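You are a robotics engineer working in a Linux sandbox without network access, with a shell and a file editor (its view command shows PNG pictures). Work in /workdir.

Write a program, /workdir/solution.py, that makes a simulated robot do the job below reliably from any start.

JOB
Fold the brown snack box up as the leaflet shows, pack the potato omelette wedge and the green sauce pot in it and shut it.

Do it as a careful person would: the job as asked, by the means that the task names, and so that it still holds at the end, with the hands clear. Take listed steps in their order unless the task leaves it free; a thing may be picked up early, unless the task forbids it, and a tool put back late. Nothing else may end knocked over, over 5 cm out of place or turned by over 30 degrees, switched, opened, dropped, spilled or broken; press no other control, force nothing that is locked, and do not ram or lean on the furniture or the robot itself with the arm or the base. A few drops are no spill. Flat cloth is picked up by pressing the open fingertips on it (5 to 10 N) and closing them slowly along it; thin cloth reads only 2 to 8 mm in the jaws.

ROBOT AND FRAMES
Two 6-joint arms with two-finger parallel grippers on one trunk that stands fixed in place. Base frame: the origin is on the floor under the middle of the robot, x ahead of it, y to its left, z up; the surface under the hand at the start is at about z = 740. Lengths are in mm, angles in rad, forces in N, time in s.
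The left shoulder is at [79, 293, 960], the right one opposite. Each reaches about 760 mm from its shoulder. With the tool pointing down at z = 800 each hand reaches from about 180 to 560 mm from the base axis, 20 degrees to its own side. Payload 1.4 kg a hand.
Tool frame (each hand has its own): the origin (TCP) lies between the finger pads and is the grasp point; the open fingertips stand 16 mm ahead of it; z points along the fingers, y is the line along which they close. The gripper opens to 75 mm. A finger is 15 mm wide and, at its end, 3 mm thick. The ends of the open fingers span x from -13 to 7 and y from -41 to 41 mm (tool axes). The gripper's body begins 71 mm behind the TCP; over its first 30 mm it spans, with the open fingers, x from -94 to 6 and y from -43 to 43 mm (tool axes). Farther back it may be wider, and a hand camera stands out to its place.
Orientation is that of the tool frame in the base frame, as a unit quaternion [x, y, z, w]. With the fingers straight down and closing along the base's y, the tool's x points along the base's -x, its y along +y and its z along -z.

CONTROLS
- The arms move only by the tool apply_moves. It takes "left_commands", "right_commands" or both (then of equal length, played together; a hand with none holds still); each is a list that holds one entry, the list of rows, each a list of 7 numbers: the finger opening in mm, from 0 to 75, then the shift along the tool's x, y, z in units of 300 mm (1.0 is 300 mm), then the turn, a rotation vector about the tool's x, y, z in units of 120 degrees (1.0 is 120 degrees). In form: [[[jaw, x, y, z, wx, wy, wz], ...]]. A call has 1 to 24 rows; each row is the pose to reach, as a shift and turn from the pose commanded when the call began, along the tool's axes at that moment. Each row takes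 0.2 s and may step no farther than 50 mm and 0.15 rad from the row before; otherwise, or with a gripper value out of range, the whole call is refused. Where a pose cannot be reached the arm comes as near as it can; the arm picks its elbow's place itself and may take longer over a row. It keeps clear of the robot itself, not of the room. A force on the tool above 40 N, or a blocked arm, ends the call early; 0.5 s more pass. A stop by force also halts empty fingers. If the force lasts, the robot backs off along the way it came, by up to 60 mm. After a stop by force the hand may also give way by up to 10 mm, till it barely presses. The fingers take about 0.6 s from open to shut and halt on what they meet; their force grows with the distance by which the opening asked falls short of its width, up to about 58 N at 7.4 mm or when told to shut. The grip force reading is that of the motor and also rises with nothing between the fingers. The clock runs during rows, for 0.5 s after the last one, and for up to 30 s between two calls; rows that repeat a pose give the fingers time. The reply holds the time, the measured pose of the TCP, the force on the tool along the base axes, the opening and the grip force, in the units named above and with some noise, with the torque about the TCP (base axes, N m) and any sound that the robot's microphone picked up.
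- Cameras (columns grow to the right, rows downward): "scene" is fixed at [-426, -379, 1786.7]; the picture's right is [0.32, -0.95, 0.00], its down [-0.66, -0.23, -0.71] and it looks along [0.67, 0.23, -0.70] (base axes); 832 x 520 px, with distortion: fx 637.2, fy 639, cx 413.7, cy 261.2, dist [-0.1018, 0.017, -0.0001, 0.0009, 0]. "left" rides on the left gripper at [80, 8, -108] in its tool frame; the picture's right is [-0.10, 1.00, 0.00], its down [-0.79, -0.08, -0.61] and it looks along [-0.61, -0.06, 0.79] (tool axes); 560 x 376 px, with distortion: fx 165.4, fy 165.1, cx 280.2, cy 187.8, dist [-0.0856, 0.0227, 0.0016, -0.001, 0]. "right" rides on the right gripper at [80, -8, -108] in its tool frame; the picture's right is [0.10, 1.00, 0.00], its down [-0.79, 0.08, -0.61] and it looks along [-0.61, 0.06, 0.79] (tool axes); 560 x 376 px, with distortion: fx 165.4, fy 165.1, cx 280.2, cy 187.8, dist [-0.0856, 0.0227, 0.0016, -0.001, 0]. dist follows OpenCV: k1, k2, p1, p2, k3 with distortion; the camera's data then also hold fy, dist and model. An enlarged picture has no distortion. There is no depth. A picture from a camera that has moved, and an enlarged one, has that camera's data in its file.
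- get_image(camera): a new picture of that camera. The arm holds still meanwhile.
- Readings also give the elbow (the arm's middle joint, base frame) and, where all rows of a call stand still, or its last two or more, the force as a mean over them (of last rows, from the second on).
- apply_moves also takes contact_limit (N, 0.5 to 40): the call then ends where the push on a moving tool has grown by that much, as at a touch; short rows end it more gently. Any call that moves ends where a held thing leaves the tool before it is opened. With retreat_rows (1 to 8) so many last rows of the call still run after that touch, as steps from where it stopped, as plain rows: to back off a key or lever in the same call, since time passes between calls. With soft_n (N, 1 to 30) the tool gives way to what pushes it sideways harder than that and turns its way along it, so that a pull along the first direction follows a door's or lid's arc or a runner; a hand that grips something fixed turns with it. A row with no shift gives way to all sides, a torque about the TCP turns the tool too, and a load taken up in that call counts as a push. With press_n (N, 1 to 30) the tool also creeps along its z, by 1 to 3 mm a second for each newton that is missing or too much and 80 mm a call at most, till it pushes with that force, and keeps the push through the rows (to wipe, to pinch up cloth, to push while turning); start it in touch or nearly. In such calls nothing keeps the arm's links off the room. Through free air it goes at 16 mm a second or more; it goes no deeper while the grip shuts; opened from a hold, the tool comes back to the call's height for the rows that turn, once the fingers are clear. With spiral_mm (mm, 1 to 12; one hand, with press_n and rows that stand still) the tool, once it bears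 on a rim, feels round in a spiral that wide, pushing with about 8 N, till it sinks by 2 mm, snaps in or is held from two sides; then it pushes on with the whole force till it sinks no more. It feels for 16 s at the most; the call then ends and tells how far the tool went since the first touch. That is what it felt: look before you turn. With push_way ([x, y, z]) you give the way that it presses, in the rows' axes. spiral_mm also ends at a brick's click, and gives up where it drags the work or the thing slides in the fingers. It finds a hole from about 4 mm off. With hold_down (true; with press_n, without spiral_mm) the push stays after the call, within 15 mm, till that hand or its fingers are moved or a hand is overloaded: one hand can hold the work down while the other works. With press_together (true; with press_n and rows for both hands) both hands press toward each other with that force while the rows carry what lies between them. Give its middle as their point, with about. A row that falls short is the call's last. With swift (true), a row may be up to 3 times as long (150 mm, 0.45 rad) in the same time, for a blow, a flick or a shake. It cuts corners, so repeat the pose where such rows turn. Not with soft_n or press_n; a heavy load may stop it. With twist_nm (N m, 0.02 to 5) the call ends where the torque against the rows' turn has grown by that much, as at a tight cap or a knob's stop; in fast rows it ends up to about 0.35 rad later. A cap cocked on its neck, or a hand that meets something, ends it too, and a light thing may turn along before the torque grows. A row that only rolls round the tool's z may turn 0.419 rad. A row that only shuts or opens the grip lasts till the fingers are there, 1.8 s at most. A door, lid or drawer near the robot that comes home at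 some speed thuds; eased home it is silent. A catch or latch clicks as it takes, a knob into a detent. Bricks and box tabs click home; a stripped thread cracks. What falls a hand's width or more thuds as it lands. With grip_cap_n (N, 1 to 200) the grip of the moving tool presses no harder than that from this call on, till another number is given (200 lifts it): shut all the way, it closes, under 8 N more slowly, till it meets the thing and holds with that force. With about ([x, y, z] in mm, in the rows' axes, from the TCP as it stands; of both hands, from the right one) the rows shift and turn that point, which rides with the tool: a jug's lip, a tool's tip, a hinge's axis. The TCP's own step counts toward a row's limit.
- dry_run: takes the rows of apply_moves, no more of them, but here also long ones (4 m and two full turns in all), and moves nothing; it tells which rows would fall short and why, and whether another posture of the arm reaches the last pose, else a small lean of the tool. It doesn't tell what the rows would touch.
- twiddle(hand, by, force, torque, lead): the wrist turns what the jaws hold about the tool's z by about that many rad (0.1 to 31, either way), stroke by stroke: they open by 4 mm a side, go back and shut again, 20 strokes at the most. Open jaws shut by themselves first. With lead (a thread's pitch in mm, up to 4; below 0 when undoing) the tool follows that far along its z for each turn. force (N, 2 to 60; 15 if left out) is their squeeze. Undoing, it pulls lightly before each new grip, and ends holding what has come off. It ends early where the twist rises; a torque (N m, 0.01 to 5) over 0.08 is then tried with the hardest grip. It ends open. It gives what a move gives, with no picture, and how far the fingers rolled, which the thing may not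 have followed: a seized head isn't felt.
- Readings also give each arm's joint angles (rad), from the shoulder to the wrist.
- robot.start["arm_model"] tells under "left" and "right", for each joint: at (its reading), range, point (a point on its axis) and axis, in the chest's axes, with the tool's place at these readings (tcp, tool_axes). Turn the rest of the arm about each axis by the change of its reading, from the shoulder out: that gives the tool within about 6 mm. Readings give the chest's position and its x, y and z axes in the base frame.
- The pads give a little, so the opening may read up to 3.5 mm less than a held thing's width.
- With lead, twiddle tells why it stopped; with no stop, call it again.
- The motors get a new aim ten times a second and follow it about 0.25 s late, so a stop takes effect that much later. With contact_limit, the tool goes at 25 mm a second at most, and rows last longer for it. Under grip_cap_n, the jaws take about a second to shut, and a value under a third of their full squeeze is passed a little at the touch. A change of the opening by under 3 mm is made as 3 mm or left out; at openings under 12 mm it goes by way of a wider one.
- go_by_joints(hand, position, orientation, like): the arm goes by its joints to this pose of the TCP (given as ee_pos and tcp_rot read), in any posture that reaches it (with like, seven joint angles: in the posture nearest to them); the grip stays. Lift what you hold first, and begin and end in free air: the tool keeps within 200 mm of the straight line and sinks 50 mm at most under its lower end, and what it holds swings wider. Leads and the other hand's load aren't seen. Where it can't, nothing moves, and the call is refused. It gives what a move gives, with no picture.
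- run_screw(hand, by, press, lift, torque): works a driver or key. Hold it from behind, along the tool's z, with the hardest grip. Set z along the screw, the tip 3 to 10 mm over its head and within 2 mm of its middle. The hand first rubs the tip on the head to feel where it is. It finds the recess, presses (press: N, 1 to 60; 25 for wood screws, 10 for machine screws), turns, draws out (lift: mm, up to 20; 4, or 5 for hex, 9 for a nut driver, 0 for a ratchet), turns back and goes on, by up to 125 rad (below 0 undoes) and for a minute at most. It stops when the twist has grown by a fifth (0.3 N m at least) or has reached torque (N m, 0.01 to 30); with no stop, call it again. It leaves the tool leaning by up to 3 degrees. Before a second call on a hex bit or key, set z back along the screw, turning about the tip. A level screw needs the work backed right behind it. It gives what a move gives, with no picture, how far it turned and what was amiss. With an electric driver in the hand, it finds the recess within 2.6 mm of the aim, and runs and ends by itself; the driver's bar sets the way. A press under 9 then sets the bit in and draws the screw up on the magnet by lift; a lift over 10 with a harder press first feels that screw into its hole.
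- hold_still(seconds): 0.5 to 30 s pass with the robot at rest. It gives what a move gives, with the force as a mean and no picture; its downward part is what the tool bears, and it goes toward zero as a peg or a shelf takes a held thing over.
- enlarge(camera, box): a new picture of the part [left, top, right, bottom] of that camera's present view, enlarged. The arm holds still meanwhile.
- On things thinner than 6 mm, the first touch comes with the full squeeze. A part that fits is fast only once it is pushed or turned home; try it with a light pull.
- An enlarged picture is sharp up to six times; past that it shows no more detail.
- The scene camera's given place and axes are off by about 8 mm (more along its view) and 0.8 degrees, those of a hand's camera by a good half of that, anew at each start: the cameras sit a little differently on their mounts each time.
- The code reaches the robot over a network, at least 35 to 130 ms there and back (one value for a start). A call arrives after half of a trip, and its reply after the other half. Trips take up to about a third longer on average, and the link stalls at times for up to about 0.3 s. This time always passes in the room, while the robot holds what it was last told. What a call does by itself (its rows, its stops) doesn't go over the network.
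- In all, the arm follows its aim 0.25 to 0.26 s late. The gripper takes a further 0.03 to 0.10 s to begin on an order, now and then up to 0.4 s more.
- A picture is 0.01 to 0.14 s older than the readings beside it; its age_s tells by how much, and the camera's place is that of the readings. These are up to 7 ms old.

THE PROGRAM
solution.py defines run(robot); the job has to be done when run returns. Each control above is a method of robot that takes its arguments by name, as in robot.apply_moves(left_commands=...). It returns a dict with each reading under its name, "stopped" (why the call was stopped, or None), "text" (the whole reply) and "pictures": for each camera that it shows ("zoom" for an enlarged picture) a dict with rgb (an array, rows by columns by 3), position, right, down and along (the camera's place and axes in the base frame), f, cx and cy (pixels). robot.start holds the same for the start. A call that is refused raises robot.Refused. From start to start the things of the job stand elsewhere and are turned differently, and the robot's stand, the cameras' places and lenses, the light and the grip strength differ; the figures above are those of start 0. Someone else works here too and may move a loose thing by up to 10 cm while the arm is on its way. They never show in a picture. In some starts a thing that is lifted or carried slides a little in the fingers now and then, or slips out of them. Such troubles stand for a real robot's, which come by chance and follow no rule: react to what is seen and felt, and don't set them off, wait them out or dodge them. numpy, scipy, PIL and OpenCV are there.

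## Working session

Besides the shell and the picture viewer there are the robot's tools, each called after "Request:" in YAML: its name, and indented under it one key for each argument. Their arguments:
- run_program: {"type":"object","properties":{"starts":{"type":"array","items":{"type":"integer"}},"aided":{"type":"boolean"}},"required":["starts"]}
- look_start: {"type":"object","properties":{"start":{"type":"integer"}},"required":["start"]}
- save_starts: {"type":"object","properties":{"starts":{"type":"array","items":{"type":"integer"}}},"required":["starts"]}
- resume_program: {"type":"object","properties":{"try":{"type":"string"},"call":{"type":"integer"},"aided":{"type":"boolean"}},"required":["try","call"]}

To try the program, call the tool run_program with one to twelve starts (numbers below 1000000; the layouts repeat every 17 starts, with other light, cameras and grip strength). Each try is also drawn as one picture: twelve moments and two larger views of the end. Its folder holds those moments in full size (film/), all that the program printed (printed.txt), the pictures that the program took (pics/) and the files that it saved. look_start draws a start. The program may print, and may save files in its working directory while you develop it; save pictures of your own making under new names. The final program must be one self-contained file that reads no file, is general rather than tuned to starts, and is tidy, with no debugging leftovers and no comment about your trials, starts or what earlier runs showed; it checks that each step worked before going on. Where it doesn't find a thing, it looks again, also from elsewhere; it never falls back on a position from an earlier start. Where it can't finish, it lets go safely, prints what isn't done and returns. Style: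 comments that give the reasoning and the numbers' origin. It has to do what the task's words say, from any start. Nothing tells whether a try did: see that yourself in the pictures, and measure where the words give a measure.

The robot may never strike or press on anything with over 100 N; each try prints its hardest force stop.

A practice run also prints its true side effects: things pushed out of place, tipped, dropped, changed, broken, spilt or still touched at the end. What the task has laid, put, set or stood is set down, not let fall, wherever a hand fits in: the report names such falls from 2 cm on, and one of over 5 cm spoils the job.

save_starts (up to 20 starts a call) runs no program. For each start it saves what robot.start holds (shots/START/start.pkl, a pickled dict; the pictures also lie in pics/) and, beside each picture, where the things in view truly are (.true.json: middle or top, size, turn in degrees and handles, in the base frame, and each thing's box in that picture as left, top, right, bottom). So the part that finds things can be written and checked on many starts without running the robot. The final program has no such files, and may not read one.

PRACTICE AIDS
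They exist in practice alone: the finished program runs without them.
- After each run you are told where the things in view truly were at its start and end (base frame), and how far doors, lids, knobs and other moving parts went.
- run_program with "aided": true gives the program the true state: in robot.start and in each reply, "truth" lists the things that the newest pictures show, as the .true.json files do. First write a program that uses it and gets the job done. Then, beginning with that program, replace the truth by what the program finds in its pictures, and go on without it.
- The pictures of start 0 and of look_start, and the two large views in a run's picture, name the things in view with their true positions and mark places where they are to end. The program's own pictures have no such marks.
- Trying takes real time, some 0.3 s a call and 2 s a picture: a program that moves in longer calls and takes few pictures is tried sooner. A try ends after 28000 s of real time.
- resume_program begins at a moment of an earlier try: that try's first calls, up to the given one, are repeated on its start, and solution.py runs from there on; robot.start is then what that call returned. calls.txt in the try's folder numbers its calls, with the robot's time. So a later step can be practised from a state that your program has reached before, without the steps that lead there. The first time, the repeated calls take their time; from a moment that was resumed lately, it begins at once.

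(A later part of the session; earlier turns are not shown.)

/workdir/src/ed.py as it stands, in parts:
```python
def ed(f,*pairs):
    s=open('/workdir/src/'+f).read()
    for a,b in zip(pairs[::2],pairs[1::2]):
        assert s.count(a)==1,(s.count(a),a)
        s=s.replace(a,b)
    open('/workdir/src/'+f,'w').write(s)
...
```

```bash
cd /workdir/src; cat g_job.py
```

```text
# ------------------------------------------------------------------ the job

# Card springs back by some 60 degrees, so each fold goes far past square and is held there for a while:
# the place along the crease, the angle, the seconds, and where the other hand may pin the blank.
BESIDE_WALLS = [(x, y) for x in (0, -25, 25) for y in (95, -100, -150)]
FOLDS = {
    'wall+': (-15, 159, 7, BESIDE_WALLS),
    'wall-': (15, 159, 7, BESIDE_WALLS),
    'flap': (0, 171, 10, [(x, y) for x in (0, -25, 25) for y in (-100, -140, -165)]),
}
RANGES = {'wall+': (0, 110), 'wall-': (0, 110), 'front': (0, 100), 'inner': (0, 130), 'back': (0, 94), 'lid': (-40, 96),
          'ear+': (-40, 104), 'ear-': (-40, 104), 'flap': (0, 108)}
LID_RANGES = {'back': (40, 94), 'lid': (-44, 70), 'flap': (66, 108)}
ALWAYS = slice(None)


class Job(Hands):
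    """The leaflet's steps."""

    def __init__(self, robot):
        super().__init__(robot)
        self.tries = collections.Counter()
        self.missed, self.extra_tilt = [], collections.Counter()  # the pinches that have slipped, and what they taught
        self.walls = ['wall+', 'wall-']
        self.prepared = self.set_back = False

    def prepare(self):
        # Straight up first, the arm that stands farther inward last, so that neither sweeps over the table.
        for arm in sorted(self.arms, key=lambda arm: -arm.side * arm.aim[1, 3]):
            self.travel(arm, self.raised(arm, arm.q[0]), 75)
            self.go_home(arm)
        self.survey()
        self.find_blank(self.overview)
        agree, sought = np.sum([self.fit(view, (22, 14, 8, 4, 3)) for view in self.overview], 0)
        if agree < .6 * sought:
            self.box = None
            raise Setback('the flat box is not to be seen')
        self.find_surroundings()
        for arm in self.arms:
            self.calibrate(arm)
        self.find_surroundings()
        self.choose_first_wall()
        self.prepared = True

    def choose_first_wall(self):
        """Begin with the side wall that needs the least shifting of the blank; once up, it is the handle."""
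        self.walls.sort(key=lambda wall: -self.placement(self.lifting(wall), content=True)[1])

    def find_surroundings(self):
        self.find_leaflet(self.overview)
        self.find_table_edge(self.overview)
        for name in WIDTH:
            self.find_thing(name, self.overview, (520, 100), 340)

    def folding(self, name, angles):
        """The demand of fold."""
        along, peak, _, spots = FOLDS[name]
        states = [angles] + [{**angles, name: k} for k in (90, peak)]
        return [(folds(name, angles, along, peak), (holds(spots, states), ALWAYS))]

    def lifting(self, name):
        """The demands of lift and of the fold that follows."""
        later = [self.folding(name, {**self.angles, name: 12})] if name in FOLDS else []
        return [(pinches(name, self.angles, self.missed),)], *later

    def lift(self, name):
        """Nothing gets under a flat panel. So pinch it between its edge and the card behind its crease, and tip the hand."""
        plan = self.arrange(*self.lifting(name))
        arm, (path,), (out, hinge) = plan.arm, plan.paths, crease_frame(name)[0].T[:2, :3]
        top = math.degrees(distance(path[1], path[3])[1])
        posture = arm.name, name, plan.tag[2]
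        T = about(path[1][:3, 3], hinge * rad(self.extra_tilt[posture])) @ path[1]
        self.press(arm, [path[0], T], 75, 17)
        self.unsure = {name: (0, 28)}
        arm.jaw = 44
        self.move(arm, [(T, 44, -17 * UP)], hold=4, grip_cap_n=7)
        width = arm.opening
        T = shift(T, out * (out @ (self.tips_in_box(arm) - T[:3, 3])))
        for tips, squeeze in ((range(1, 5), 7), ([4, 4, 4, 5, 6, 8, 10, *np.arange(top, 11, -3)[::-1], *[top] * 10], 12)):
            self.move(arm, [(about(T[:3, 3] - out * width / 2, -hinge * rad(k)) @ T, 44, -20 * UP) for k in tips], grip_cap_n=squeeze)
        held, T = arm.opening > 48, arm.aim
        arm.jaw = min(arm.opening + 7, 75)
        self.go(arm, [(T, arm.jaw, -8 * UP), (T, arm.jaw, -3 * UP), T, shift(T, 6 * UP), shift(T, 50 * UP)], hold=0, grip_cap_n=200)
        if not held:
            # The tilt shares the push between the fingers: too little and the outer one rides over the edge,
            # too much and the inner one slides across the crease.
            self.extra_tilt[posture] += .7 * (width > 69) - .7 * (width < 57)
            self.missed.append(plan.tag)
        self.expect(**{name: 12})
        self.inspect(self.unsure, 1)

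    def sweep(self, arm, path, way, pushes):
        """Lead the shut fingertips in from outside and along a way of (pose, way out of the panel)."""
        first, out = way[0]
        self.approach(arm, path[0], 0)
        self.move(arm, [shift(first, 12 * out + 6 * UP), shift(first, 12 * out), first], step=10, hold=0)
        # A crease resists most at the end; more push than it takes would make the fingertips run ahead.
        pushes = pushes[0] + (pushes[1] - pushes[0]) * np.linspace(0, 1, len(way)) ** 2
        self.move(arm, [(T, 0, -push * out) for (T, out), push in zip(way, pushes)])

    def fold(self, name):
        along, peak, seconds, _ = FOLDS[name]
        plan = self.arrange(self.folding(name, self.angles))
        arm, mate, (path, hold) = plan.arm, self.other(plan.arm), plan.paths
        self.go_home(arm)
        self.press(mate, hold, 50, 16)
        stages = [self.angles[name], *np.arange(peak, self.angles[name] + 3, -7)[::-1]]
        way = [fold_pose(name, {**self.angles, name: k}, along, path[0][:3, :3]) for k in stages]
        ear = name.replace('wall', 'ear')
        self.unsure = {name: RANGES[name]} | ({} if name == 'flap' else {ear: (-60, 20)})
        self.sweep(arm, path, way, (1, 4))
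        self.wait(min(30, seconds * self.tries['fold', name]))
        self.move(arm, [T for (T, _), k in zip(way, stages) if k > 65][::-2], hold=0)
        self.expect(**{**dict.fromkeys(self.unsure, -20), name: 95})
        self.withdraw(arm)
        self.let_up(mate)
        self.inspect(self.unsure)

    def fold_ear(self, name, peak=150):
        """The other hand holds the side wall just short of upright: beyond that the ear would catch on the floor."""
        wall, side = name.replace('ear', 'wall'), 1 if name == 'ear+' else -1
        upright = {**self.angles, wall: 88}
        plan = self.arrange([(ear_pushes(name, upright, peak), (wall_grips(wall, upright), ALWAYS))])
        arm, mate, (path, (over, grip)) = plan.arm, self.other(plan.arm), plan.paths
        slant = side * cosd(self.angles[wall]) * X_WAY
        self.go_home(arm)
        self.approach(mate, shift(over, 50 * slant), 40)
        self.move(mate, [shift(grip, 20 * UP + 30 * slant), shift(grip, 4 * UP)], hold=0)
        self.move(mate, [(shift(grip, 4 * UP), 10), (grip, 3), (grip, 0, -4 * UP), (grip, 0, -10 * UP)], hold=3)
        self.expect(**{wall: 88})
        stages = [self.angles[name], *np.arange(peak, self.angles[name] + 3, -10)[::-1]]
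        way = [ear_pose(name, {**upright, name: k}, path[0][:3, :3])[::2] for k in stages]
        self.unsure = {wall: (70, 110), name: RANGES[name]}
        self.sweep(arm, path, way, (1.5, 1.5))
        self.wait(min(30, 8 * self.tries['fold_ear', name]))
        self.move(arm, [T for (T, _), k in zip(way, stages) if k > 60][::-2], hold=0)
        self.expect(**{name: 90})
        self.withdraw(arm)
        self.go_home(arm)
        self.expect(**{wall: 90})
        self.let_go(mate)
        self.inspect(self.unsure)

    def fold_front(self):
        """Front wall up and inner wall over in one stroke; then a press on the ridge sets the tabs in their slots."""
        pins = holds([(x, y) for x in (0, -25, 25) for y in (-25, -45)], [self.angles] * 2)
        plan = self.arrange([(front_strokes(self.angles, -35 * side), (pins, slice(1, None)),
                              (ridge_presses(self.angles, 64 * side), slice(-1, None))) for side in (1, -1)])
        arm, mate, (path, hold, ridge) = plan.arm, self.other(plan.arm), plan.paths
        self.go_home(arm)
        self.press(mate, hold, 50, 18)
        entry, way = front_path(self.angles, *plan.tag)
        self.approach(arm, entry[0], way[0][1])
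        self.unsure = {'front': (0, 100), 'inner': (0, 130)}
        self.move(arm, [*entry[1:], way[0][0]], step=10, hold=0)
        for part in (way[:10], way[10:20], way[20:]):
            self.move(arm, [(T, jaw, -out) for T, jaw, out, _ in part], step=12, twist=.07, hold=0)
        self.heard = ''
        self.move(arm, [(path[-1], 12)])
        self.move(arm, [(path[-1], 0)], hold=6, grip_cap_n=25)
        if not 2.5 < arm.opening < 12:
            raise Setback('the front wall is not between the fingers')
        self.expect(front=90, top=54, inner=126, **{'ear+': 90, 'ear-': 90})
        self.let_up(mate)
        for offset in (0, 1.5, -1.5, 3):
            if self.heard.count('click') < 2:
                self.press_ridge(mate, arm, shift(ridge, offset * Y_WAY))
        self.go_home(mate)
        # Unless the tabs hold it, the front wall springs back to about 52 degrees.
        clicked = 'click' in self.heard
        self.expect(**{'top': 88, 'inner': 92} if clicked else {'front': 52, 'top': 34, 'inner': 76})
        self.let_go(arm, 40 if clicked else 75)
        self.inspect({'front': (20, 100)} if clicked else self.unsure)
        self.latched = bool(self.angles['front'] > 80 and clicked)
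        if self.latched:
            self.expect(**dict.fromkeys(('wall+', 'wall-', 'front'), 90))

    def press_ridge(self, arm, holder, path):
        """The tabs snap in at about 24 N, provided that the other hand's grip lets the inner wall slide."""
        self.approach(arm, path[0], 0)
        T, across = path[1], path[1, 1, 3]
        self.move(arm, [shift(T, 8 * UP), shift(T, 3 * UP), T])
        self.go(holder, [(holder.aim, 0)], hold=4, grip_cap_n=4)
        # Should the fingertips slip off and strike the box's floor, the grip still holds and the press can be repeated.
        with contextlib.suppress(Setback):
            for force in range(4, 37, 4):
                self.move(arm, [(T, 0, -force * UP)], hold=3)
                # The ridge gives way inward; the readings follow that, and the arm's bending, by 1 mm for every 8 N.
                _, y, z = self.tips_in_box(arm)
                lag = across - 1 - force / 8 - y
                if self.heard.count('click') >= 2 or z < 46 or lag > 4:
                    break
                T = shift(T, np.clip(.6 * lag, -2, 2) * Y_WAY)
            self.move(arm, [(T, 0, -force / 2 * UP), T], hold=0)
        self.go(holder, [(holder.aim, 0)], hold=4, grip_cap_n=25)
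        self.go(arm, [shift(arm.aim, 45 * UP)])

    def raise_lid(self):
        """The creases of back wall and lid stay where they are put, so this goes on from wherever they are."""
        steps, states = [], [self.angles]
        for below, back, lid, strokes, step in ((8, 14, 6, flap_lifts, self.lift_lid), (56, 58, 10, lid_raises, self.push_lid),
                                                (999, *OPEN.values(), lid_grips, self.stand_back_wall)):
            if slope(self.angles) < below:
                steps.append((step, strokes, strokes(states[-1])))
                states.append({**self.angles, 'back': back, 'lid': lid})
        plan = self.arrange([(wall_handles('front', *states), *((strokes, slice(2, 3)) for *_, strokes in steps))],
                            *self.shutting(states[-1]))
        holder, arm = plan.arm, self.other(plan.arm)
        self.go_home(arm)
        self.grip_wall(holder, plan.paths[0])
        self.go(holder, [(holder.aim, 0, -6 * UP)])
        for step, strokes, _ in steps:
            step(arm, self.choose(arm, strokes(self.angles)))
        self.let_go(holder)
        self.inspect(self.unsure)

    def lift_lid(self, arm, path):
        self.approach(arm, path[0], 36)
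        self.unsure = {**LID_RANGES, 'back': (0, 30), 'lid': (-10, 30)}
        self.move(arm, [path[1], (path[1], 0)], hold=6, grip_cap_n=15)
        self.move(arm, path[2:], step=15, hold=5)
        self.move(arm, [path[3], (path[3], 30), path[3], path[3] @ pose(-50 * UP)], hold=2, grip_cap_n=200)
        self.expect(back=14, lid=6)
        self.inspect(self.unsure, 2, arm)
        if slope(self.angles) < 8:
            raise Setback('the lid has not come off the table')

    def push_lid(self, arm, path):
        self.approach(arm, shift(path[0], 60 * UP), 0)
        self.unsure = {**LID_RANGES, 'back': (0, 80), 'lid': (-10, 80)}
        self.move(arm, [path[0], shift(path[1], -25 * Y_WAY), *path[1:]], step=10, hold=3)
        self.move(arm, [shift(path[-1], [0, -50, 10])], step=15)
        self.expect(back=58, lid=10)
        self.inspect(self.unsure, 2, arm)
        if slope(self.angles) < 56:
            raise Setback('the lid has not come up')

    def stand_back_wall(self, arm, path):
        """The two creases take 3 to 7 N at the back wall's top; what is left of the push sets it on its stop."""
        holder = self.other(arm)
        self.approach(arm, path[0], 30)
        self.unsure = LID_RANGES
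        self.move(arm, [path[1], (path[1], 0)], step=10, hold=5, grip_cap_n=30)
        way = [(T, 0, push * (Y_WAY - .45 * UP)) for T, push in zip([*path[1:-1], *[path[-2]] * 4], (2, 3, 3, 4, 4, 5, 6, 7.5, 9))]
        back = [(holder.aim, 0, -self.box[:3, 1] * push[1] - 6 * UP) for *_, push in way]
        self.go_together({arm: self.in_base(way), holder: back}, step=4, twist=.04, hold=6)
        self.go_together({arm: [arm.aim] * 3, holder: [(holder.aim, 0, -6 * UP)] * 3}, hold=0)
        self.expect(**OPEN)
        self.move(arm, [(path[-2], 30), *path[-2:]], step=12, grip_cap_n=200)

    def flap_edge(self):
        return apply(panel_frames(self.angles)['flap'], [0, -294.6, 0])

    def pack(self, name):
        """The pot goes into one half and the wedge into the other, clear of the strip that the flap will take."""
        if name not in self.things:
            self.seek(name)
        if self.in_box(name):
            return self.packed.add(name)
        places = np.array([pose([x, y, CARD], turn(z=yaw)) for x in (-41, -34, -27, 27, 34, 41) for y in (-15, -3, 9)
                           for yaw in range(0, 360, 30 if name == 'pot' else 15) if name == 'wedge' or abs(x) > 30])
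        outline = apply(places, FOOTPRINT[name])
        room = np.minimum(72 - abs(outline[..., 0]), np.minimum(38 - outline[..., 1], outline[..., 1] + 52)).min(1)
        for other in self.packed:
            room = np.minimum(room, footprint_distance(other, inv(self.box) @ self.things[other], outline).min(1) - 8)
        if not self.carry(name, places[room > 0], -.5 * np.minimum(room[room > 0], 8)):
            return self.park(name, [self.box])
        views = self.look_inside()
        self.find_thing(name, views, self.box[:3, 3], 100, CARD)
        if name in self.things and self.in_box(name):
            self.packed.add(name)

    def in_box(self, name):
        return np.less(abs(apply(inv(self.box), self.things[name][:3, 3])[:2]), (70, 50)).all()

    def look_inside(self):
        T = pose([0, 50, 230] - ANY @ CAMERA[:3, 3], ANY)[ANY @ [-sind(18), 0, cosd(18)] @ unit([0, -50, -230]) > cosd(16)]
        T = np.concatenate([shift(T, [x, 0, z]) for x in (0, -25, 25) for z in (0, 40)])
        plan = self.best_plan(self.box, [(Strokes([T], 0, [self.angles]),)], effort=1)
        self.go_home(self.other(plan.arm))
        self.travel(plan.arm, self.box @ plan.paths[0][0], 0)
        views = [self.snap(plan.arm)]
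        self.follow(views)
        return views

    def shutting(self, angles):
        """The demands of lower_lid and tuck_flap."""
        lowered = {**angles, 'back': 91, 'lid': 33}
        return ([(front_stops(angles, lowered), (corner_leads(angles), slice(1, 2)))],
                [(corner_pinches({**lowered, 'lid': 28}),)])

    def lower_lid(self):
        """The creases take 0.1 N m. Until the lid slopes enough to be pushed downward, that would slide the box."""
        plan = self.arrange(*self.shutting(self.angles))
        stopper, arm, (stop, path) = plan.arm, self.other(plan.arm), plan.paths
        self.go_home(arm)
        self.approach(stopper, stop[0], 0)
        self.move(stopper, [shift(stop[1], 15 * Y_WAY), stop[1]], step=10)
        self.approach(arm, path[0], 29)
        self.unsure = LID_RANGES
        # Bearing toward the back wall's middle turns neither crease and keeps the box from tipping forward.
        way = [(T, 29, 2.5 * unit([0, -62, 31] - T[:3, 3] * [0, 1, 1]) + .7 * Y_WAY) for T in path[1:-1]]
        self.move(arm, [path[1], way[0]], step=8, hold=2)
        self.move(arm, way, step=8, twist=.05, hold=3)
        self.expect(back=91, lid=30)
        self.move(arm, path[-2:], step=15)
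        self.move(stopper, [shift(stop[1], [0, 40, 20])], step=15)
        self.inspect(self.unsure)

    def tuck_flap(self):
        """Left to itself the flap would land on the front wall, so one hand keeps it bent in on the way down."""
        plan = self.arrange([(corner_pinches(self.angles),)])
        arm, (T, jaws, states) = plan.arm, corner_path(self.angles, *plan.tag)
        self.approach(arm, T[0], jaws[0])
        self.unsure, self.pressed_home = {'back': (83, 91), 'lid': (10, 95)}, False
        self.move(arm, [T[1], (T[2], jaws[2])], step=8, hold=5, grip_cap_n=200)
        # A push straight down turns the lid without sliding the box.
        self.move(arm, [(step, jaws[2], -1.5 * UP) for step in T[2:-2]], step=5, twist=.05, hold=4)
        self.move(arm, [(T[-2], jaws[-2])], step=5, hold=3)
        self.expect(lid=states[-1]['lid'] - 4)
        self.move(arm, T[-1:])
        self.inspect(self.unsure)

    def press_lid(self):
        """The lid sinks between the side walls. With the flap outside it would stay 10 degrees or more short of level."""
        plan = self.arrange([(lid_presses(self.angles),)])
        arm, (path,) = plan.arm, plan.paths
        self.approach(arm, path[0], 0)
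        self.unsure = {'back': (83, 91), 'lid': (50, 96)}
        self.move(arm, [shift(path[1], 10 * UP)], hold=0)
        self.move(arm, [path[1], *((T, 0, -1.5 * UP) for T in path[2:])], step=5, hold=3)
        # The flap only just fits, so the fingertips draw the lid along until the back wall is square; that takes 1.7 N.
        way = 62 * rad(90 - self.angles['back']) * (abs(90 - self.angles['back']) > 1.5)
        T = shift(path[-1], (self.tips_in_box(arm) - path[-1, :3, 3]) * [1, 1, 0] + way * Y_WAY)
        for force in (3, 5, 6):
            if self.tips_in_box(arm)[2] > T[2, 3] + 1.5 or way and force < 6:
                self.move(arm, [(T, 0, 1.7 * np.sign(way) * Y_WAY - force * UP)], hold=3)
        self.pressed_home = self.tips_in_box(arm)[2] < T[2, 3] + 6
        self.expect(back=91, lid=89)
        arm.aim = arm.tips()
        self.let_up(arm)
        self.inspect(self.unsure)

    def lift_or_fold(self, name):
        """At 7 degrees a panel's edge is 7 mm up, enough for a fingertip; if one has missed it, ask for more."""
        return self.lift if self.angles[name] < (10 if self.tries['fold', name] else 7) else self.fold, name

    def next_step(self):
        """What the leaflet and the job call for, given what was last seen: a method and its arguments."""
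        angles = self.angles
        if not self.prepared:
            return self.prepare,
        if not self.latched:
            for wall in self.walls:
                if angles[wall] < 90 - 2 * self.tries['fold', wall] and angles[wall.replace('wall', 'ear')] < 45:
                    return self.lift_or_fold(wall)
                # The inner wall's edge is eased off the table early: later the ears leave the hand no room to tip.
                if angles['front'] + angles['top'] + angles['inner'] < (7 if angles['ear+'] < 45 else 4):
                    return self.lift, 'inner'
            for ear in ('ear+', 'ear-'):
                if angles[ear] < 72:
                    return self.fold_ear, ear
            return self.fold_front,
        if len(self.packed) < len(WIDTH):
            if angles['flap'] < 85 and slope(angles) < 8:
                return self.lift_or_fold('flap')
            if angles['back'] < 88 - 2 * self.tries['raise_lid',] or self.flap_edge()[1] > 4 * self.tries['raise_lid',] - 56:
                return self.raise_lid,
        for name in WIDTH:
            if name not in self.packed:
                return self.pack, name
        # The lid counts as shut only if the fingertips have felt it level and the pictures show it so.
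        level = 178.5 - min(self.tries['press_lid',], 4) if self.pressed_home else np.inf
        for step, reached in ((self.lower_lid, 108), (self.tuck_flap, 157), (self.press_lid, level)):
            if slope(angles) < reached:
                return step,

    def hands_off(self):
        """Get both hands clear without dropping anything."""
        if self.load:
            arm, name, taken = self.load
            if self.holds(arm, name):
                self.travel(arm, shift(taken, 100 * UP), pace=.5)
                self.go(arm, [shift(taken, 15 * UP), taken], step=8, hold=2)
                self.release_load(arm)
            self.load = None
        for arm in self.arms:
            if self.box is not None and arm.aim[2, 3] < TABLE + 190:
                # A front wall that has not latched spreads, and would wedge itself between half-open fingers.
                self.let_go(arm, min(75, arm.opening + (75 if 'front' in self.unsure and arm.opening > 2.5 else 16)))
        for arm in self.arms:
            self.go_home(arm)

    def recover(self):
        """After a setback, look at everything afresh."""
        self.hands_off()
        if self.prepared:
            self.survey()
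            agree, sought = self.measure(self.overview, self.unsure) if self.unsure else self.follow(self.overview)
            if agree < .7 * sought:
                self.find_box_anew()
            for name in set(WIDTH) - self.packed:
                self.find_thing(name, self.overview, (520, 100), 340)
            if self.unsure:
                self.inspect(self.unsure)
            self.latched = bool(self.latched and self.angles['front'] > 78)
        self.set_back = False

    def find_box_anew(self):
        """Search the whole table for the box, and try all the creases that are free to move."""
        ranges = {name: span for name, span in RANGES.items() if not self.latched or name in LID_RANGES}
        before, fits = (self.state(), self.spread), []
        for box in self.box, match(self.overview, by_colour(like_card), box_pattern(self.angles), (400, -80), 320, 8, range(0, 360, 5))[0]:
            self.set_state(before[0])
            self.box, self.spread = box, before[1].copy()
            self.doubt(BOX_PART, [15, 15, 5])
            self.follow(self.overview)
            fits.append((*self.measure(self.overview, ranges), self.state(), self.spread))
        agree, sought, x, spread = max(fits, key=lambda fit: fit[0])
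        x, self.spread = (x, spread) if agree > .5 * sought else before
        self.set_state(x)
        if agree <= .5 * sought:
            self.tries['recover',] += 6
            raise Setback('the box is not to be made out')

    def work(self):
        for step, *arguments in iter(lambda: (self.recover,) if self.set_back else self.next_step(), None):
            key = step.__name__, *arguments
            self.tries[key] += 1
            if self.tries[key] > (20 if self.set_back else 12 if step == self.lift else 7):
                return
            self.variety = 0 if step == self.lift else max(self.tries[key] - 2, 0)  # lift keeps its own account
            try:
                step(*arguments)
            except Setback as why:
                print(f"{' '.join(key)}: {why}")
                self.set_back = True

    def not_done(self):
        shut = self.latched and self.next_step() is None
        missing = [] if self.latched and self.angles['back'] > 80 else ['the box is not folded up']
        missing += [f'the {name} is not packed' for name in WIDTH if name not in self.packed]
        return missing + ([] if shut else ['the lid is not shut'])


def run(robot):
    job = Job(robot)
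    job.work()
    for _ in range(3):
        with contextlib.suppress(Setback):
            job.hands_off()
            break
    print('Not done: ' + ', '.join(job.not_done()) if job.not_done() else 'Done.')
```

```bash
cd /workdir/src; cat b_arm.py; cat dry.py
```

```text
# ------------------------------------------------------------------ the arms

JOINTS = [0, 1, 3, 4, 5, 6]  # the third of the seven readings is a joint that this arm lacks
TIP = pose([0, 0, 16])  # the fingertips from the TCP
CAMERA = pose([80, 0, -124])  # the hand camera from the fingertips
# The joints' servos: stiffness (N m per rad) and the lead that overcomes their friction (rad).
STIFFNESS = np.array([80, 80, 80, 10, 10, 10])
FRICTION = np.array([5, 11, 11, 7, 4, 5]) / 1000
# What the motor readings miss, as the hand cameras show it: bending (rad per N m), and play that
# is taken up against the last motion and by the arm's weight (rad).
BENDING = np.array([0, .52, .42, 6, 1.1, 0]) / 1000
PLAY = np.array([2.6, .74, .15, .43, 1, 1]) / 1000
SAG = np.array([0, 2.2, 0, 2.8, 3.8, 0]) / 1000
LINK_KG = np.array([1.47, .98, .47, .35, .6])
# The spread of the errors that are new at each start: joint zeros, the camera's mount (shift, turn)
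# and the arm's foot (shift, tilt).
ERROR_SPREAD = np.array([.01, .01, .01, .03, .03, .05] + [4] * 3 + [.005] * 3 + [8, 4, 2.5, .004, .004, 1e-4])


def bent(q, least):
    """Keep the elbow off its straight, singular pose at 0.24 rad; shoulder and wrist make up for that."""
    return q + np.maximum(least - q[..., 2:3], 0) * [0, -.5, 1, -.5, 0, 0]


class Arm:
    """Kinematics of one arm, its estimated errors, and what it was last told."""

    def __init__(self, name, start):
        model, chest = start['arm_model'][name], np.array([0, 0, 960])
        self.name, self.side = name, 1 if name == 'left' else -1
        self.q0 = np.array(model['at'])[JOINTS]
        self.points = np.array(model['point'])[JOINTS] + chest
        self.axes = unit(np.array(model['axis'])[JOINTS])
        self.low, self.high = np.array(model['range'])[JOINTS].T
        self.tips0 = pose(model['tcp'] + chest, nearest_rotation(model['tool_axes'])) @ TIP
        self.errors = np.zeros(len(ERROR_SPREAD))
        self.view = self.card = None  # its camera's last picture, and the card's colour in that camera
        self.way = np.zeros(6)  # which way each joint last turned, -1 to 1
        self.read(start)
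        self.jaw = self.opening
        self.restart()

    def read(self, reply):
        x, y, z, w = unit(reply[self.name + '_tcp_rot'])
        vector = unit([x, y, z]) * 2 * math.atan2(norm([x, y, z]), w)
        self.reading = pose(reply[self.name + '_ee_pos'], rot(vector)) @ TIP
        self.q = np.array(reply[self.name + '_joint angles'])[JOINTS]
        self.opening, self.squeeze = reply[self.name + '_opening'], reply[self.name + '_gripper_force']

    def restart(self):
        """Go on from where the arm is."""
        self.command, self.q_aim, self.aim = self.reading, self.q.copy(), self.tips()
        self.push, self.anchored = np.zeros(3), False

    def nominal(self, q):
        """The fingertips' pose and the joints' points and axes, as the robot reckons them."""
        R, t, points, axes_now = np.eye(3), np.zeros(3), np.empty((6, 3)), np.empty((6, 3))
        for i in range(6):
            points[i], axes_now[i] = R @ self.points[i] + t, R @ self.axes[i]
            R = R @ rot(self.axes[i] * (q[i] - self.q0[i]))
            t = points[i] - R @ self.points[i]
        return pose(t, R) @ self.tips0, points, axes_now

    def slack(self, q, way):
        """How far the links have turned beyond the motors."""
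        T, P, A = self.nominal(q)
        centres = np.array([*(P[1:4] + P[2:5]) / 2, P[5], apply(T, [-35, 0, -106])])
        load = np.zeros(6)
        for i in range(1, 6):
            lever = LINK_KG[i - 1:] @ (centres[i - 1:] - P[i])
            load[i] = .00981 * (lever[0] * A[i, 1] - lever[1] * A[i, 0])
        return BENDING * load + SAG * np.tanh(load / .15) - PLAY * way

    def foot(self, errors):
        # The stand gives under the arm: on average 2 mm down and 0.015 rad of tilt.
        return pose(errors[12:15] - 2 * UP) @ about(self.points[0], errors[15:] + [0, -.015, 0])

    def real(self, q, errors=None, slack=None):
        """As nominal, but where things truly are."""
        errors = self.errors if errors is None else errors
        T, P, A = self.nominal(q + errors[:6] + (self.slack(q, self.way) if slack is None else slack))
        T[:3, 3] -= 1.65 * (unit(P[2] - P[1]) + unit(P[3] - P[2]))  # both long links are that much short
        foot = self.foot(errors)
        return foot @ T, apply(foot, P), A @ foot[:3, :3].T

    def tips(self):
        """Where the fingertips are now."""
        return self.real(self.q)[0] @ inv(self.nominal(self.q)[0]) @ self.reading

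    def joints_near(self, T, q):
        """Damped Newton steps from q to the joints for the true pose T; and the miss (1 rad as 200 mm)."""
        for _ in range(20):
            now, P, A = self.real(q)
            miss = np.r_[T[:3, 3] - now[:3, 3], 200 * rot_vector(T[:3, :3] @ now[:3, :3].T)]
            if norm(miss) < .05:
                break
            J = np.c_[np.cross(A, now[:3, 3] - P), 200 * A].T
            step = np.linalg.solve(J.T @ J + 25 * np.eye(6), J.T @ miss)
            q = np.clip(bent(q + step * min(1, .5 / (abs(step).max() + 1e-9)), .36), self.low, self.high)
        return q, norm(miss)

    def command_for(self, q, push):
        """The pose to ask for so that the soft joints come to q and the fingertips push as given."""
        T, P, A = self.nominal(q)
        torque = np.cross(A, T[:3, 3] - P) @ push / 1000
        return self.nominal(q + self.way * FRICTION + torque / STIFFNESS)[0]

    def posture(self, T):
        """In closed form, for any array of poses: the joints, the reach to spare (mm), and points on the links.

        The lengths are those of the robot's arm model: upper arm, forearm and the wrist's offsets.
        """
        foot, shoulder, upper, fore = self.foot(self.errors), np.array([*self.points[0][:2], 960]), 262.3, 250.6
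        T = inv(foot) @ T
        x, z = T[..., :3, 0], T[..., :3, 2]
        wrist = T[..., :3, 3] - 44 * x - 182.3 * z
        out = unit((wrist - shoulder) * [1, 1, 0])
        pitch = np.arctan2((z * out).sum(-1), z[..., 2]) % (2 * np.pi)
        swing = np.arcsin(np.clip((z * np.cross(UP, out)).sum(-1), -1, 1))
        link = np.cos(pitch)[..., None] * out - np.sin(pitch)[..., None] * UP
        roll = np.arctan2((x * np.cross(z, link)).sum(-1), (x * link).sum(-1))
        far = ((wrist - shoulder) * out).sum(-1) - 20 - 74 * np.sin(pitch)
        high = wrist[..., 2] - shoulder[2] - 74 * np.cos(pitch)
        span = np.hypot(far, high)
        bend = np.arccos(np.clip((span ** 2 - upper ** 2 - fore ** 2) / (2 * upper * fore), -1, 1))
        lift = np.arctan2(far, high) - np.arctan2(fore * np.sin(bend), upper + fore * np.cos(bend))
        q = np.stack([-self.side * np.arctan2(out[..., 1], out[..., 0]), lift, bend + .24, pitch - lift - bend - .24,
                      np.pi / 2 + self.side * swing, -self.side * roll], -1) - self.errors[:6]
        spare = np.minimum(upper + fore - 6 - span, (np.minimum(q - self.low, self.high - q).min(-1) - .05) * 200)
        root = shoulder + 20 * out
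        elbow = root + upper * (out * np.sin(lift)[..., None] + UP * np.cos(lift)[..., None])
        end = root + out * far[..., None] + UP * high[..., None]
        links = [wrist - 40 * link, wrist - 70 * link, end, (end + wrist) / 2 - 25 * link]
        links += [elbow + (end - elbow) * t for t in (0, .2, .4, .6, .8)]
        return q, spare, apply(foot, np.stack(links, -2))


class Rig:
    """Moves the arms along true poses."""

    def __init__(self, robot):
        self.robot, self.heard = robot, ''
        self.load = None  # while a thing is in the air: the arm, the thing, and the pose in which it was taken
        self.arms = [Arm(name, robot.start) for name in HANDS]

    def other(self, arm):
        return self.arms[arm is self.arms[0]]

    def take(self, reply):
        self.heard += ' '.join(line for line in reply['text'].split('\n') if 'heard' in line)
        for arm in self.arms:
            arm.read(reply)

    def wait(self, seconds):
        self.take(self.robot.hold_still(seconds=seconds))

    def anchor(self, arm):
        """Rows count from the commanded pose, which is not reported; go_by_joints sets it to a known one."""
        T = arm.command @ inv(TIP)
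        vector = rot_vector(T[:3, :3])
        quaternion = [*(unit(vector) * math.sin(norm(vector) / 2)).tolist(), math.cos(norm(vector) / 2)]
        try:
            self.take(self.robot.go_by_joints(hand=arm.name, position=T[:3, 3].tolist(), orientation=quaternion,
                                              like=np.insert(arm.q, 2, 0).tolist()))
        except self.robot.Refused:
            return
        arm.anchored = True

    def go(self, arm, path, **options):
        self.go_together({arm: path}, **options)

    def go_together(self, paths, step=20, twist=.1, hold=1, **options):
        """Follow paths of equal length. A waypoint is a pose, or (pose, jaw) or (pose, jaw, push).

        A row takes 0.2 s, so step (mm) and twist (rad) set the speed; hold repeats the last row.
        """
        rows, before = {arm: [] for arm in paths}, {arm: (arm.aim, arm.q_aim, arm.push) for arm in paths}
        for waypoints in zip(*paths.values()):
            waypoints = [w if isinstance(w, tuple) else (w,) for w in waypoints]
            longest = np.max([distance(arm.aim, w[0]) for arm, w in zip(paths, waypoints)], 0)
            count = max(1, math.ceil((longest / [step, twist]).max() - .01))
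            for arm, w in zip(paths, waypoints):
                jaw = w[1] if len(w) > 1 else arm.jaw
                push = w[2] if len(w) > 2 else np.zeros(3)
                for part in np.arange(1, count + 1) / count:
                    q, miss = arm.joints_near(between(arm.aim, w[0], part), arm.q_aim)
                    if miss > 25:
                        for own, state in before.items():
                            own.aim, own.q_aim, own.push = state
                        raise Setback(f'the {arm.name} hand cannot reach its way')
                    arm.way, arm.q_aim = np.clip(arm.way + (q - arm.q_aim) / .002, -1, 1), q
                    command = arm.command_for(q, arm.push + (push - arm.push) * part)
                    rows[arm].append((command, arm.jaw + (jaw - arm.jaw) * part))
                arm.aim, arm.jaw, arm.push = w[0], jaw, push
        self.play(rows, hold, options)

    def play(self, rows, hold, options):
        """Cut the rows to the robot's limits (50 mm and 0.15 rad a row, 24 rows a call) and send them."""
        short, last = {arm: [] for arm in rows}, {arm: arm.command for arm in rows}
        for row in zip(*rows.values()):
            longest = np.max([distance(last[arm] @ inv(TIP), T @ inv(TIP)) for arm, (T, _) in zip(rows, row)], 0)
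            count = max(1, math.ceil((longest / [46, .14]).max()))
            for arm, (T, jaw) in zip(rows, row):
                short[arm] += [(between(last[arm], T, (i + 1) / count), jaw) for i in range(count)]
                last[arm] = T
        for own in short.values():
            own += own[-1:] * hold
        size = math.ceil(len(own) / math.ceil(len(own) / 24))
        for first in range(0, len(own), size):
            stop = self.send({arm: own[first:first + size] for arm, own in short.items()}, options)
            if 'left the tool' in stop and not self.load:
                # That was only card sliding between the fingers. Both arms' commands were reset, so both go on.
                done = first + int(re.search(r'row (\d+)', stop)[1]) - 1
                rest = {arm: short.get(arm, [(arm.command, arm.jaw)] * len(own))[done:] for arm in self.arms}
                for arm in self.arms:
                    arm.command, arm.anchored = arm.reading, False
                return self.play(rest, 0, options)
            if stop:
                self.load = None if 'left the tool' in stop else self.load
                # A stop sets both arms' commands to where they are; a pose out of reach only that of the arm concerned.
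                for arm in rows if stop.startswith(('out of reach', 'refused')) else self.arms:
                    arm.restart()
                raise Setback(f'a move fell short ({stop})')

    def send(self, rows, options):
        """One call; gives the reason if it was cut short."""
        commands = {}
        for arm, own in rows.items():
            moves = [(TIP @ inv(arm.command) @ T @ inv(TIP), jaw) for T, jaw in own]
            commands[arm.name + '_commands'] = [[
                np.r_[np.clip(jaw, 0, 75), D[:3, 3] / 300, rot_vector(D[:3, :3]) / rad(120)].tolist()
                for D, jaw in moves]]
        try:
            reply = self.robot.apply_moves(**commands, **options)
        except self.robot.Refused as why:
            return f'refused: {why}'
        self.take(reply)
        for arm, own in rows.items():
            arm.command = own[-1][0]
        return (reply['stopped'] or '').split(';')[0] or 'out of reach' * ('out of reach' in reply['text'])
# offline: the whole job on a kinematic stand-in, with every step assumed to work
import sys,time,pickle,traceback
for f in ('a_geo','b_arm','c_room','d_eyes','e_strokes','f_hands','g_job'): exec(compile(open(f+'.py').read(),f+'.py','exec'))
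from scipy.spatial.transform import Rotation
np.set_printoptions(precision=1,suppress=True,linewidth=200)
LAY=pickle.load(open('lay40.pkl','rb')); VERB=int(__import__('os').environ.get('V',0))
class Fake:
    def __init__(s,k):
        s.start=pickle.load(open(f'../shots/{k}/start.pkl','rb')); s.o=dict(s.start,text=''); s.a={h:Arm(h,s.start) for h in HANDS}; s.n=0; s.t=0; s.pics=0
    def apply_moves(s,**kw):
        s.n+=1; s.o=dict(s.o,stopped=None,text='heard click click'); s.t+=.6+.2*len(kw.get('left_commands',kw.get('right_commands'))[0])
        for h in HANDS:
            if h+'_commands' in kw:
                r=kw[h+'_commands'][0][-1]; a=s.g.arms[h=='right']; T=a.nominal(a.q_aim)[0]@inv(TIP)
                s.o[h+'_ee_pos']=T[:3,3].tolist(); s.o[h+'_tcp_rot']=Rotation.from_matrix(T[:3,:3]).as_quat().tolist()
                if 'grip_cap_n' in kw: s.w={7.5:52 if r[0]>55 else 46,4:6,25:6,15:2,30:2}.get(kw['grip_cap_n'],0),h
                s.o[h+'_gripper_force']=3; s.o[h+'_opening']=max(r[0],s.w[0] if s.w[1]==h else 0); s.o[h+'_joint angles']=np.insert(a.q_aim,2,0).tolist()
        return s.o
    w=0,''
    class Refused(Exception): pass
    def go_by_joints(s,**k): return s.o
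    def hold_still(s,seconds): s.t+=seconds; return s.o
class Stuck(Exception): pass
class Dry(Job):
    def snap(s,arm): s.robot.pics+=1; return arm.view.moved(arm.aim)
    def follow(s,*a): return 1,1
    def measure(s,views,ranges):
        s.mm(views,ranges); return 1,1
    def mm(s,views,ranges):
        K=sum(s.telling(v,list(ranges)) for v in views)+np.eye(len(ranges))/64
        if VERB or np.diag(np.linalg.inv(K)).max()>9: print('  view',list(ranges),len(views),np.sqrt(np.diag(np.linalg.inv(K))).round(2).tolist())
    def prepare(s):
        for arm in sorted(s.arms,key=lambda arm:-arm.side*arm.aim[1,3]): s.travel(arm,s.raised(arm,arm.q[0]),75); s.go_home(arm)
        s.__dict__.update(pickle.loads(pickle.dumps(LAY[s.k]))); s.log=[]; s.prepared=True; t=time.time(); s.choose_first_wall(); s.log.append(f'({time.time()-t:.0f}s)')
        for a in s.arms: a.view=View(s.robot.start['pictures'][a.name],Arm(a.name,s.robot.start),a); a.view.arm=a
    def recover(s):
        if not s.log[-1].startswith('rake'): raise Stuck('setback')
        s.set_back=False
    def rake(s,name): s.log.append('rake'+name[0]); super().rake(name)
    def find_thing(s,name,v,mid,*a): s.things[name]=shift(s.things[name],2*(mid-s.things[name][:3,3])*(sys._getframe(1).f_code.co_name=='rake')); return 1
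    def tow(s,*a): super().tow(*a); s.log.append('t')
    def drag(s,goal): super().drag(goal); s.log.append('D'+str(flat(s.box).round().astype(int).tolist()).replace(' ',''))
    def park(s,name,b): super().park(name,b); s.log.append(f'P{name[0]}'+str(flat(s.things[name])[:2].round().astype(int).tolist()).replace(' ',''))
    def arrange(s,*d):
        t=time.time(); p=super().arrange(*d); f=sys._getframe(1); s.log.append(f"{f.f_code.co_name.replace('fold_','')}{f.f_locals.get('name','')[-2:]}:{p.arm.name[0].upper()}{p.room:.0f}"+(f'({time.time()-t:.0f}s)' if time.time()-t>6 else '')); return p
    def take_up(s,arm,name,grip,h): s.log.append(f'{name}:{arm.name[0].upper()}{lean(grip):.0f}'); super().take_up(arm,name,grip,h)
def agreement(v,e,grid): return np.where(grid[...,0]*(1 if abs(G.edge[0][1])>.3 else 0)+grid[...,1]>(940 if abs(G.edge[0][1])>.3 else 330),1,-1).astype('f4')
if __name__=='__main__':
  for k in sys.argv[1:]:
    t=time.time(); r=Fake(int(k)); G=r.g=Dry(r); G.k=int(k)
    try: G.work(); end=G.not_done() or 'OK'
    except Stuck as e: end='STUCK '+str(e)
    except Exception: end='ERR '+repr(sys.exc_info()[1])[:80]+str([(f.name,f.lineno) for f in traceback.extract_tb(sys.exc_info()[2])[-2:]])
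    print(k,end,flat(LAY[G.k]['box']).round(),'calls',r.n,'pics',r.pics,'sim',round(r.t),'cpu',round(time.time()-t),'\n   ',*G.log,flush=True)
```

```bash
cd /workdir/src; export OMP_NUM_THREADS=1; python - <<'E'
from ed import *
ed('dry.py',"s.o[h+'_opening']=max(r[0],s.w[0] if s.w[1]==h else 0);","s.o[h+'_opening']=max(r[0],s.w[0] if s.w[1]==h else 0)-8*(kw.get('grip_cap_n')==2);","{7.5:52 if r[0]>55 else 46,","{7.5:52,")
E
ls ../shots | tr '\n' ' '; (timeout 500 python dry.py 0 2 > d1.txt 2>&1 &) ; timeout 500 python dry.py 13 7 > d2.txt 2>&1; sleep 20; cat d1.txt d2.txt | cut -c1-400; awk 'length>120' a_geo.py b_arm.py c_room.py d_eyes.py e_strokes.py f_hands.py g_job.py | wc -l
```

```text
0 1 10 11 12 13 14 15 16 2 3 4 5 6 7 8 9 pack wedge: the box or the wedge is not where it was
0 STUCK setback [400. -16. -41.] calls 223 pics 60 sim 637 cpu 21 
    (1s) pot:L15 Pp[580,232] liftl+:R15 foldl+:R18 lifter:L14 t D[394,-63,-32] liftl-:R15 foldl-:L16 earr+:L17 earr-:L17 t D[319,-63,-32] front:L8 t D[394,-63,-20] liftap:R15 foldap:R20 t D[369,-33,-20] raise_lid:L8 pot:L28 wedge:R50
lift inner: the box or the wedge is not where it was
2 STUCK setback [ 467. -155.    8.] calls 57 pics 15 sim 161 cpu 7 
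    (2s) pot:L0 Pp[448,244] D[544,-153,8] liftl-:R17 foldl-:L22 wedge:L15
lift wall-: the box or the wedge is not where it was
13 STUCK setback [331. -86. -44.] calls 44 pics 11 sim 125 cpu 5 
    (1s) liftl+:R15 foldl+:R15 lifter:R4 wedge:L28
pack wedge: the box or the wedge is not where it was
7 STUCK setback [ 391. -200.  -18.] calls 219 pics 58 sim 639 cpu 34 
    (1s) liftl+:R15 foldl+:R19 lifter:R14 pot:L0 Pp[364,256] t D[419,-63,-32] liftl-:R15 foldl-:L24 earr+:L17 earr-:L17 t D[419,-123,4] front:L5(16s) liftap:R15 foldap:R10 t D[394,-63,-20] raise_lid:L8 pot:L0 wedge:L44
55
```

```bash
cd /workdir/src; cat a_geo.py
```

```text
"""Fold the flat snack box, pack the omelette wedge and the sauce pot, and shut the lid.

The box is a chain of rigid panels. One filter fits that model to the hand cameras' pictures and so
follows the box's place, every crease's angle and the arms' own errors. Each step is chosen from the
angles last seen, so a step that did not work is done again. Lengths are in mm, forces in N, crease
angles in degrees. Poses are 4 x 4 matrices; a hand's pose is that of the middle of its fingertips.
"""
import collections
import contextlib
import copy
import itertools
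import math
import re

import cv2
import numpy as np

HANDS = ('left', 'right')
TABLE = 740.0
UP = np.array([0, 0, 1.0])
rad = math.radians


class Setback(Exception):
    """A step cannot go on as planned; the hands withdraw and the job is looked at afresh."""


# ------------------------------------------------------------------ geometry

def sind(angle):
    return math.sin(rad(angle))


def cosd(angle):
    return math.cos(rad(angle))


def norm(v):
    return np.linalg.norm(v, axis=-1)


def unit(v):
    v = np.asarray(v, float)
    return v / (norm(v)[..., None] + 1e-12)


def rot(vector):
    return cv2.Rodrigues(np.array(vector, float))[0]


def turn(x=0, y=0, z=0):
    """The rotation whose vector is given in degrees."""
    return rot(np.radians([x, y, z]))


def rot_vector(R):
    w = np.array([R[2, 1] - R[1, 2], R[0, 2] - R[2, 0], R[1, 0] - R[0, 1]]) / 2
    sine, cosine = norm(w), (np.trace(R) - 1) / 2
    if sine < 1e-4 and cosine < 0:
        return cv2.Rodrigues(R)[0][:, 0]
    return w * (math.atan2(sine, cosine) / sine if sine > 1e-9 else 1)


def nearest_rotation(columns):
    U, _, V = np.linalg.svd(np.array(columns, float).T)
    return U @ V


def axes(z, x):
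    z = unit(z)
    x = unit(x - z * np.dot(x, z))
    return np.c_[x, np.cross(z, x), z]


def pose(place, R=np.eye(3)):
    """One pose, or an array of them where places or rotations are stacked."""
    place = np.asarray(place, float)
    T = np.zeros(np.broadcast_shapes(place.shape[:-1], R.shape[:-2]) + (4, 4))
    T[..., :3, :3], T[..., :3, 3], T[..., 3, 3] = R, place, 1
    return T


def on_table(x, y, yaw=0):
    return pose([x, y, TABLE], turn(z=yaw))


def flat(T):
    """The reverse of on_table."""
    return np.array([T[0, 3], T[1, 3], math.degrees(math.atan2(T[1, 0], T[0, 0]))])


def inv(T):
    return pose(-T[:3, :3].T @ T[:3, 3], T[:3, :3].T)


def apply(T, points):
    return np.asarray(points, float) @ np.swapaxes(T[..., :3, :3], -1, -2) + (
        T[:3, 3] if T.ndim == 2 else T[..., None, :3, 3])


def shift(T, by):
    T = T.copy()
    T[..., :3, 3] += by
    return T


def about(point, vector):
    R = rot(vector)
    return pose(point - R @ np.asarray(point, float), R)


def between(A, B, part):
    R = A[:3, :3] @ rot(rot_vector(A[:3, :3].T @ B[:3, :3]) * part)
    return pose(A[:3, 3] + (B[:3, 3] - A[:3, 3]) * part, R)


def distance(A, B):
    """The shift (mm) and the turn (rad) between two poses."""
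    return norm(A[:3, 3] - B[:3, 3]), norm(rot_vector(A[:3, :3].T @ B[:3, :3]))


# ------------------------------------------------------------------ the box and the things
# Box frame: origin under the middle of the floor, y toward the front wall, z up.
# The outlines are the die-cut's, measured on the flat blank.

CARD = 1.6


def mirrored(*half):
    return list(half) + [(-x, y) for x, y in half[::-1]]


def sided(sign, *corners):
    return [(sign * x, y) for x, y in corners][::sign]


# name: (parent, a point on the crease, direction away from the crease, outline anticlockwise)
WALL = (81, -59.6), (142.6, -59.6), (142.6, 59.6), (81, 59.6)
EAR = (82.5, 59.6), (141.2, 59.6), (141.2, 99.5), (131.5, 118.8), (82.5, 118.8)
PANELS = {
    'floor': (None, None, None, mirrored((81, -62), (81, 62))),
    'wall+': ('floor', (81, 0), (1, 0), sided(1, *WALL)),
    'wall-': ('floor', (-81, 0), (-1, 0), sided(-1, *WALL)),
    'ear+': ('wall+', (0, 59.6), (0, 1), sided(1, *EAR)),
    'ear-': ('wall-', (0, 59.6), (0, 1), sided(-1, *EAR)),
    'front': ('floor', (0, 62), (0, 1), mirrored((82, 62), (82, 124))),
    'top': ('front', (0, 124), (0, 1), mirrored((78.7, 124), (78.7, 129))),
    'inner': ('top', (0, 129), (0, 1), mirrored((78.5, 129), (75.5, 188.2))),
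    'back': ('floor', (0, -62), (0, -1), mirrored((80.6, -124), (80.6, -62))),
    'lid': ('back', (0, -124), (0, -1), mirrored((77.2, -241), (77.2, -124))),
    'flap': ('lid', (0, -241), (0, -1), mirrored((61.4, -294.6), (73.1, -241))),
}
NAMES = list(PANELS)
CREASES = NAMES[1:]
OUTLINES = {name: np.array(panel[3], float) for name, panel in PANELS.items()}

# Footprints in each thing's own frame. The pot is 54 across its lid; the wedge is a sector of
# radius 75 and 38 degrees whose origin is its centre of weight, 47 from the point.
HEIGHT = {'pot': 25, 'wedge': 24}
FOOTPRINT = {
    'pot': np.array([(27 * cosd(a), 27 * sind(a), 0) for a in range(0, 360, 20)]),
    'wedge': np.array([(-47, 0, 0)] + [(75 * cosd(a) - 47, 75 * sind(a), 0) for a in (-19, -9, 0, 9, 19)]),
}


def panel_frames(angles):
    """For each panel, the pose that takes it from the flat blank to its folded place."""
    frames = {'floor': np.eye(4)}
    for name in CREASES:
        parent, point, (dx, dy), _ = PANELS[name]
        frames[name] = frames[parent] @ about([*point, CARD / 2], np.array([dy, -dx, 0]) * rad(angles.get(name, 0)))
    return frames


def slope(angles):
    """How far the lid has come from lying on the table; it is shut at 180 degrees."""
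    return angles['back'] + angles['lid']


def panel_corners(angles):
    frames = panel_frames(angles)
    return [apply(frames[name], np.c_[xy, np.full(len(xy), CARD / 2)]) for name, xy in OUTLINES.items()]


def panel_distance(name, frame, points):
    local = apply(inv(frame), points)
    beside = np.maximum(np.maximum(OUTLINES[name].min(0) - local[..., :2], local[..., :2] - OUTLINES[name].max(0)), 0)
    return np.sqrt((beside ** 2).sum(-1) + (local[..., 2] - CARD / 2) ** 2) - CARD / 2


def crease_frame(name):
    """A frame on the middle of a crease of the flat blank, x across the panel; and the panel's width."""
    _, point, across, _ = PANELS[name]
    middle = OUTLINES[name].mean(0)
    origin = middle + np.dot(point - middle, across) * np.array(across)
    return pose([*origin, 0], axes(UP, [*across, 0])), ((OUTLINES[name] - origin) @ across).max()
```

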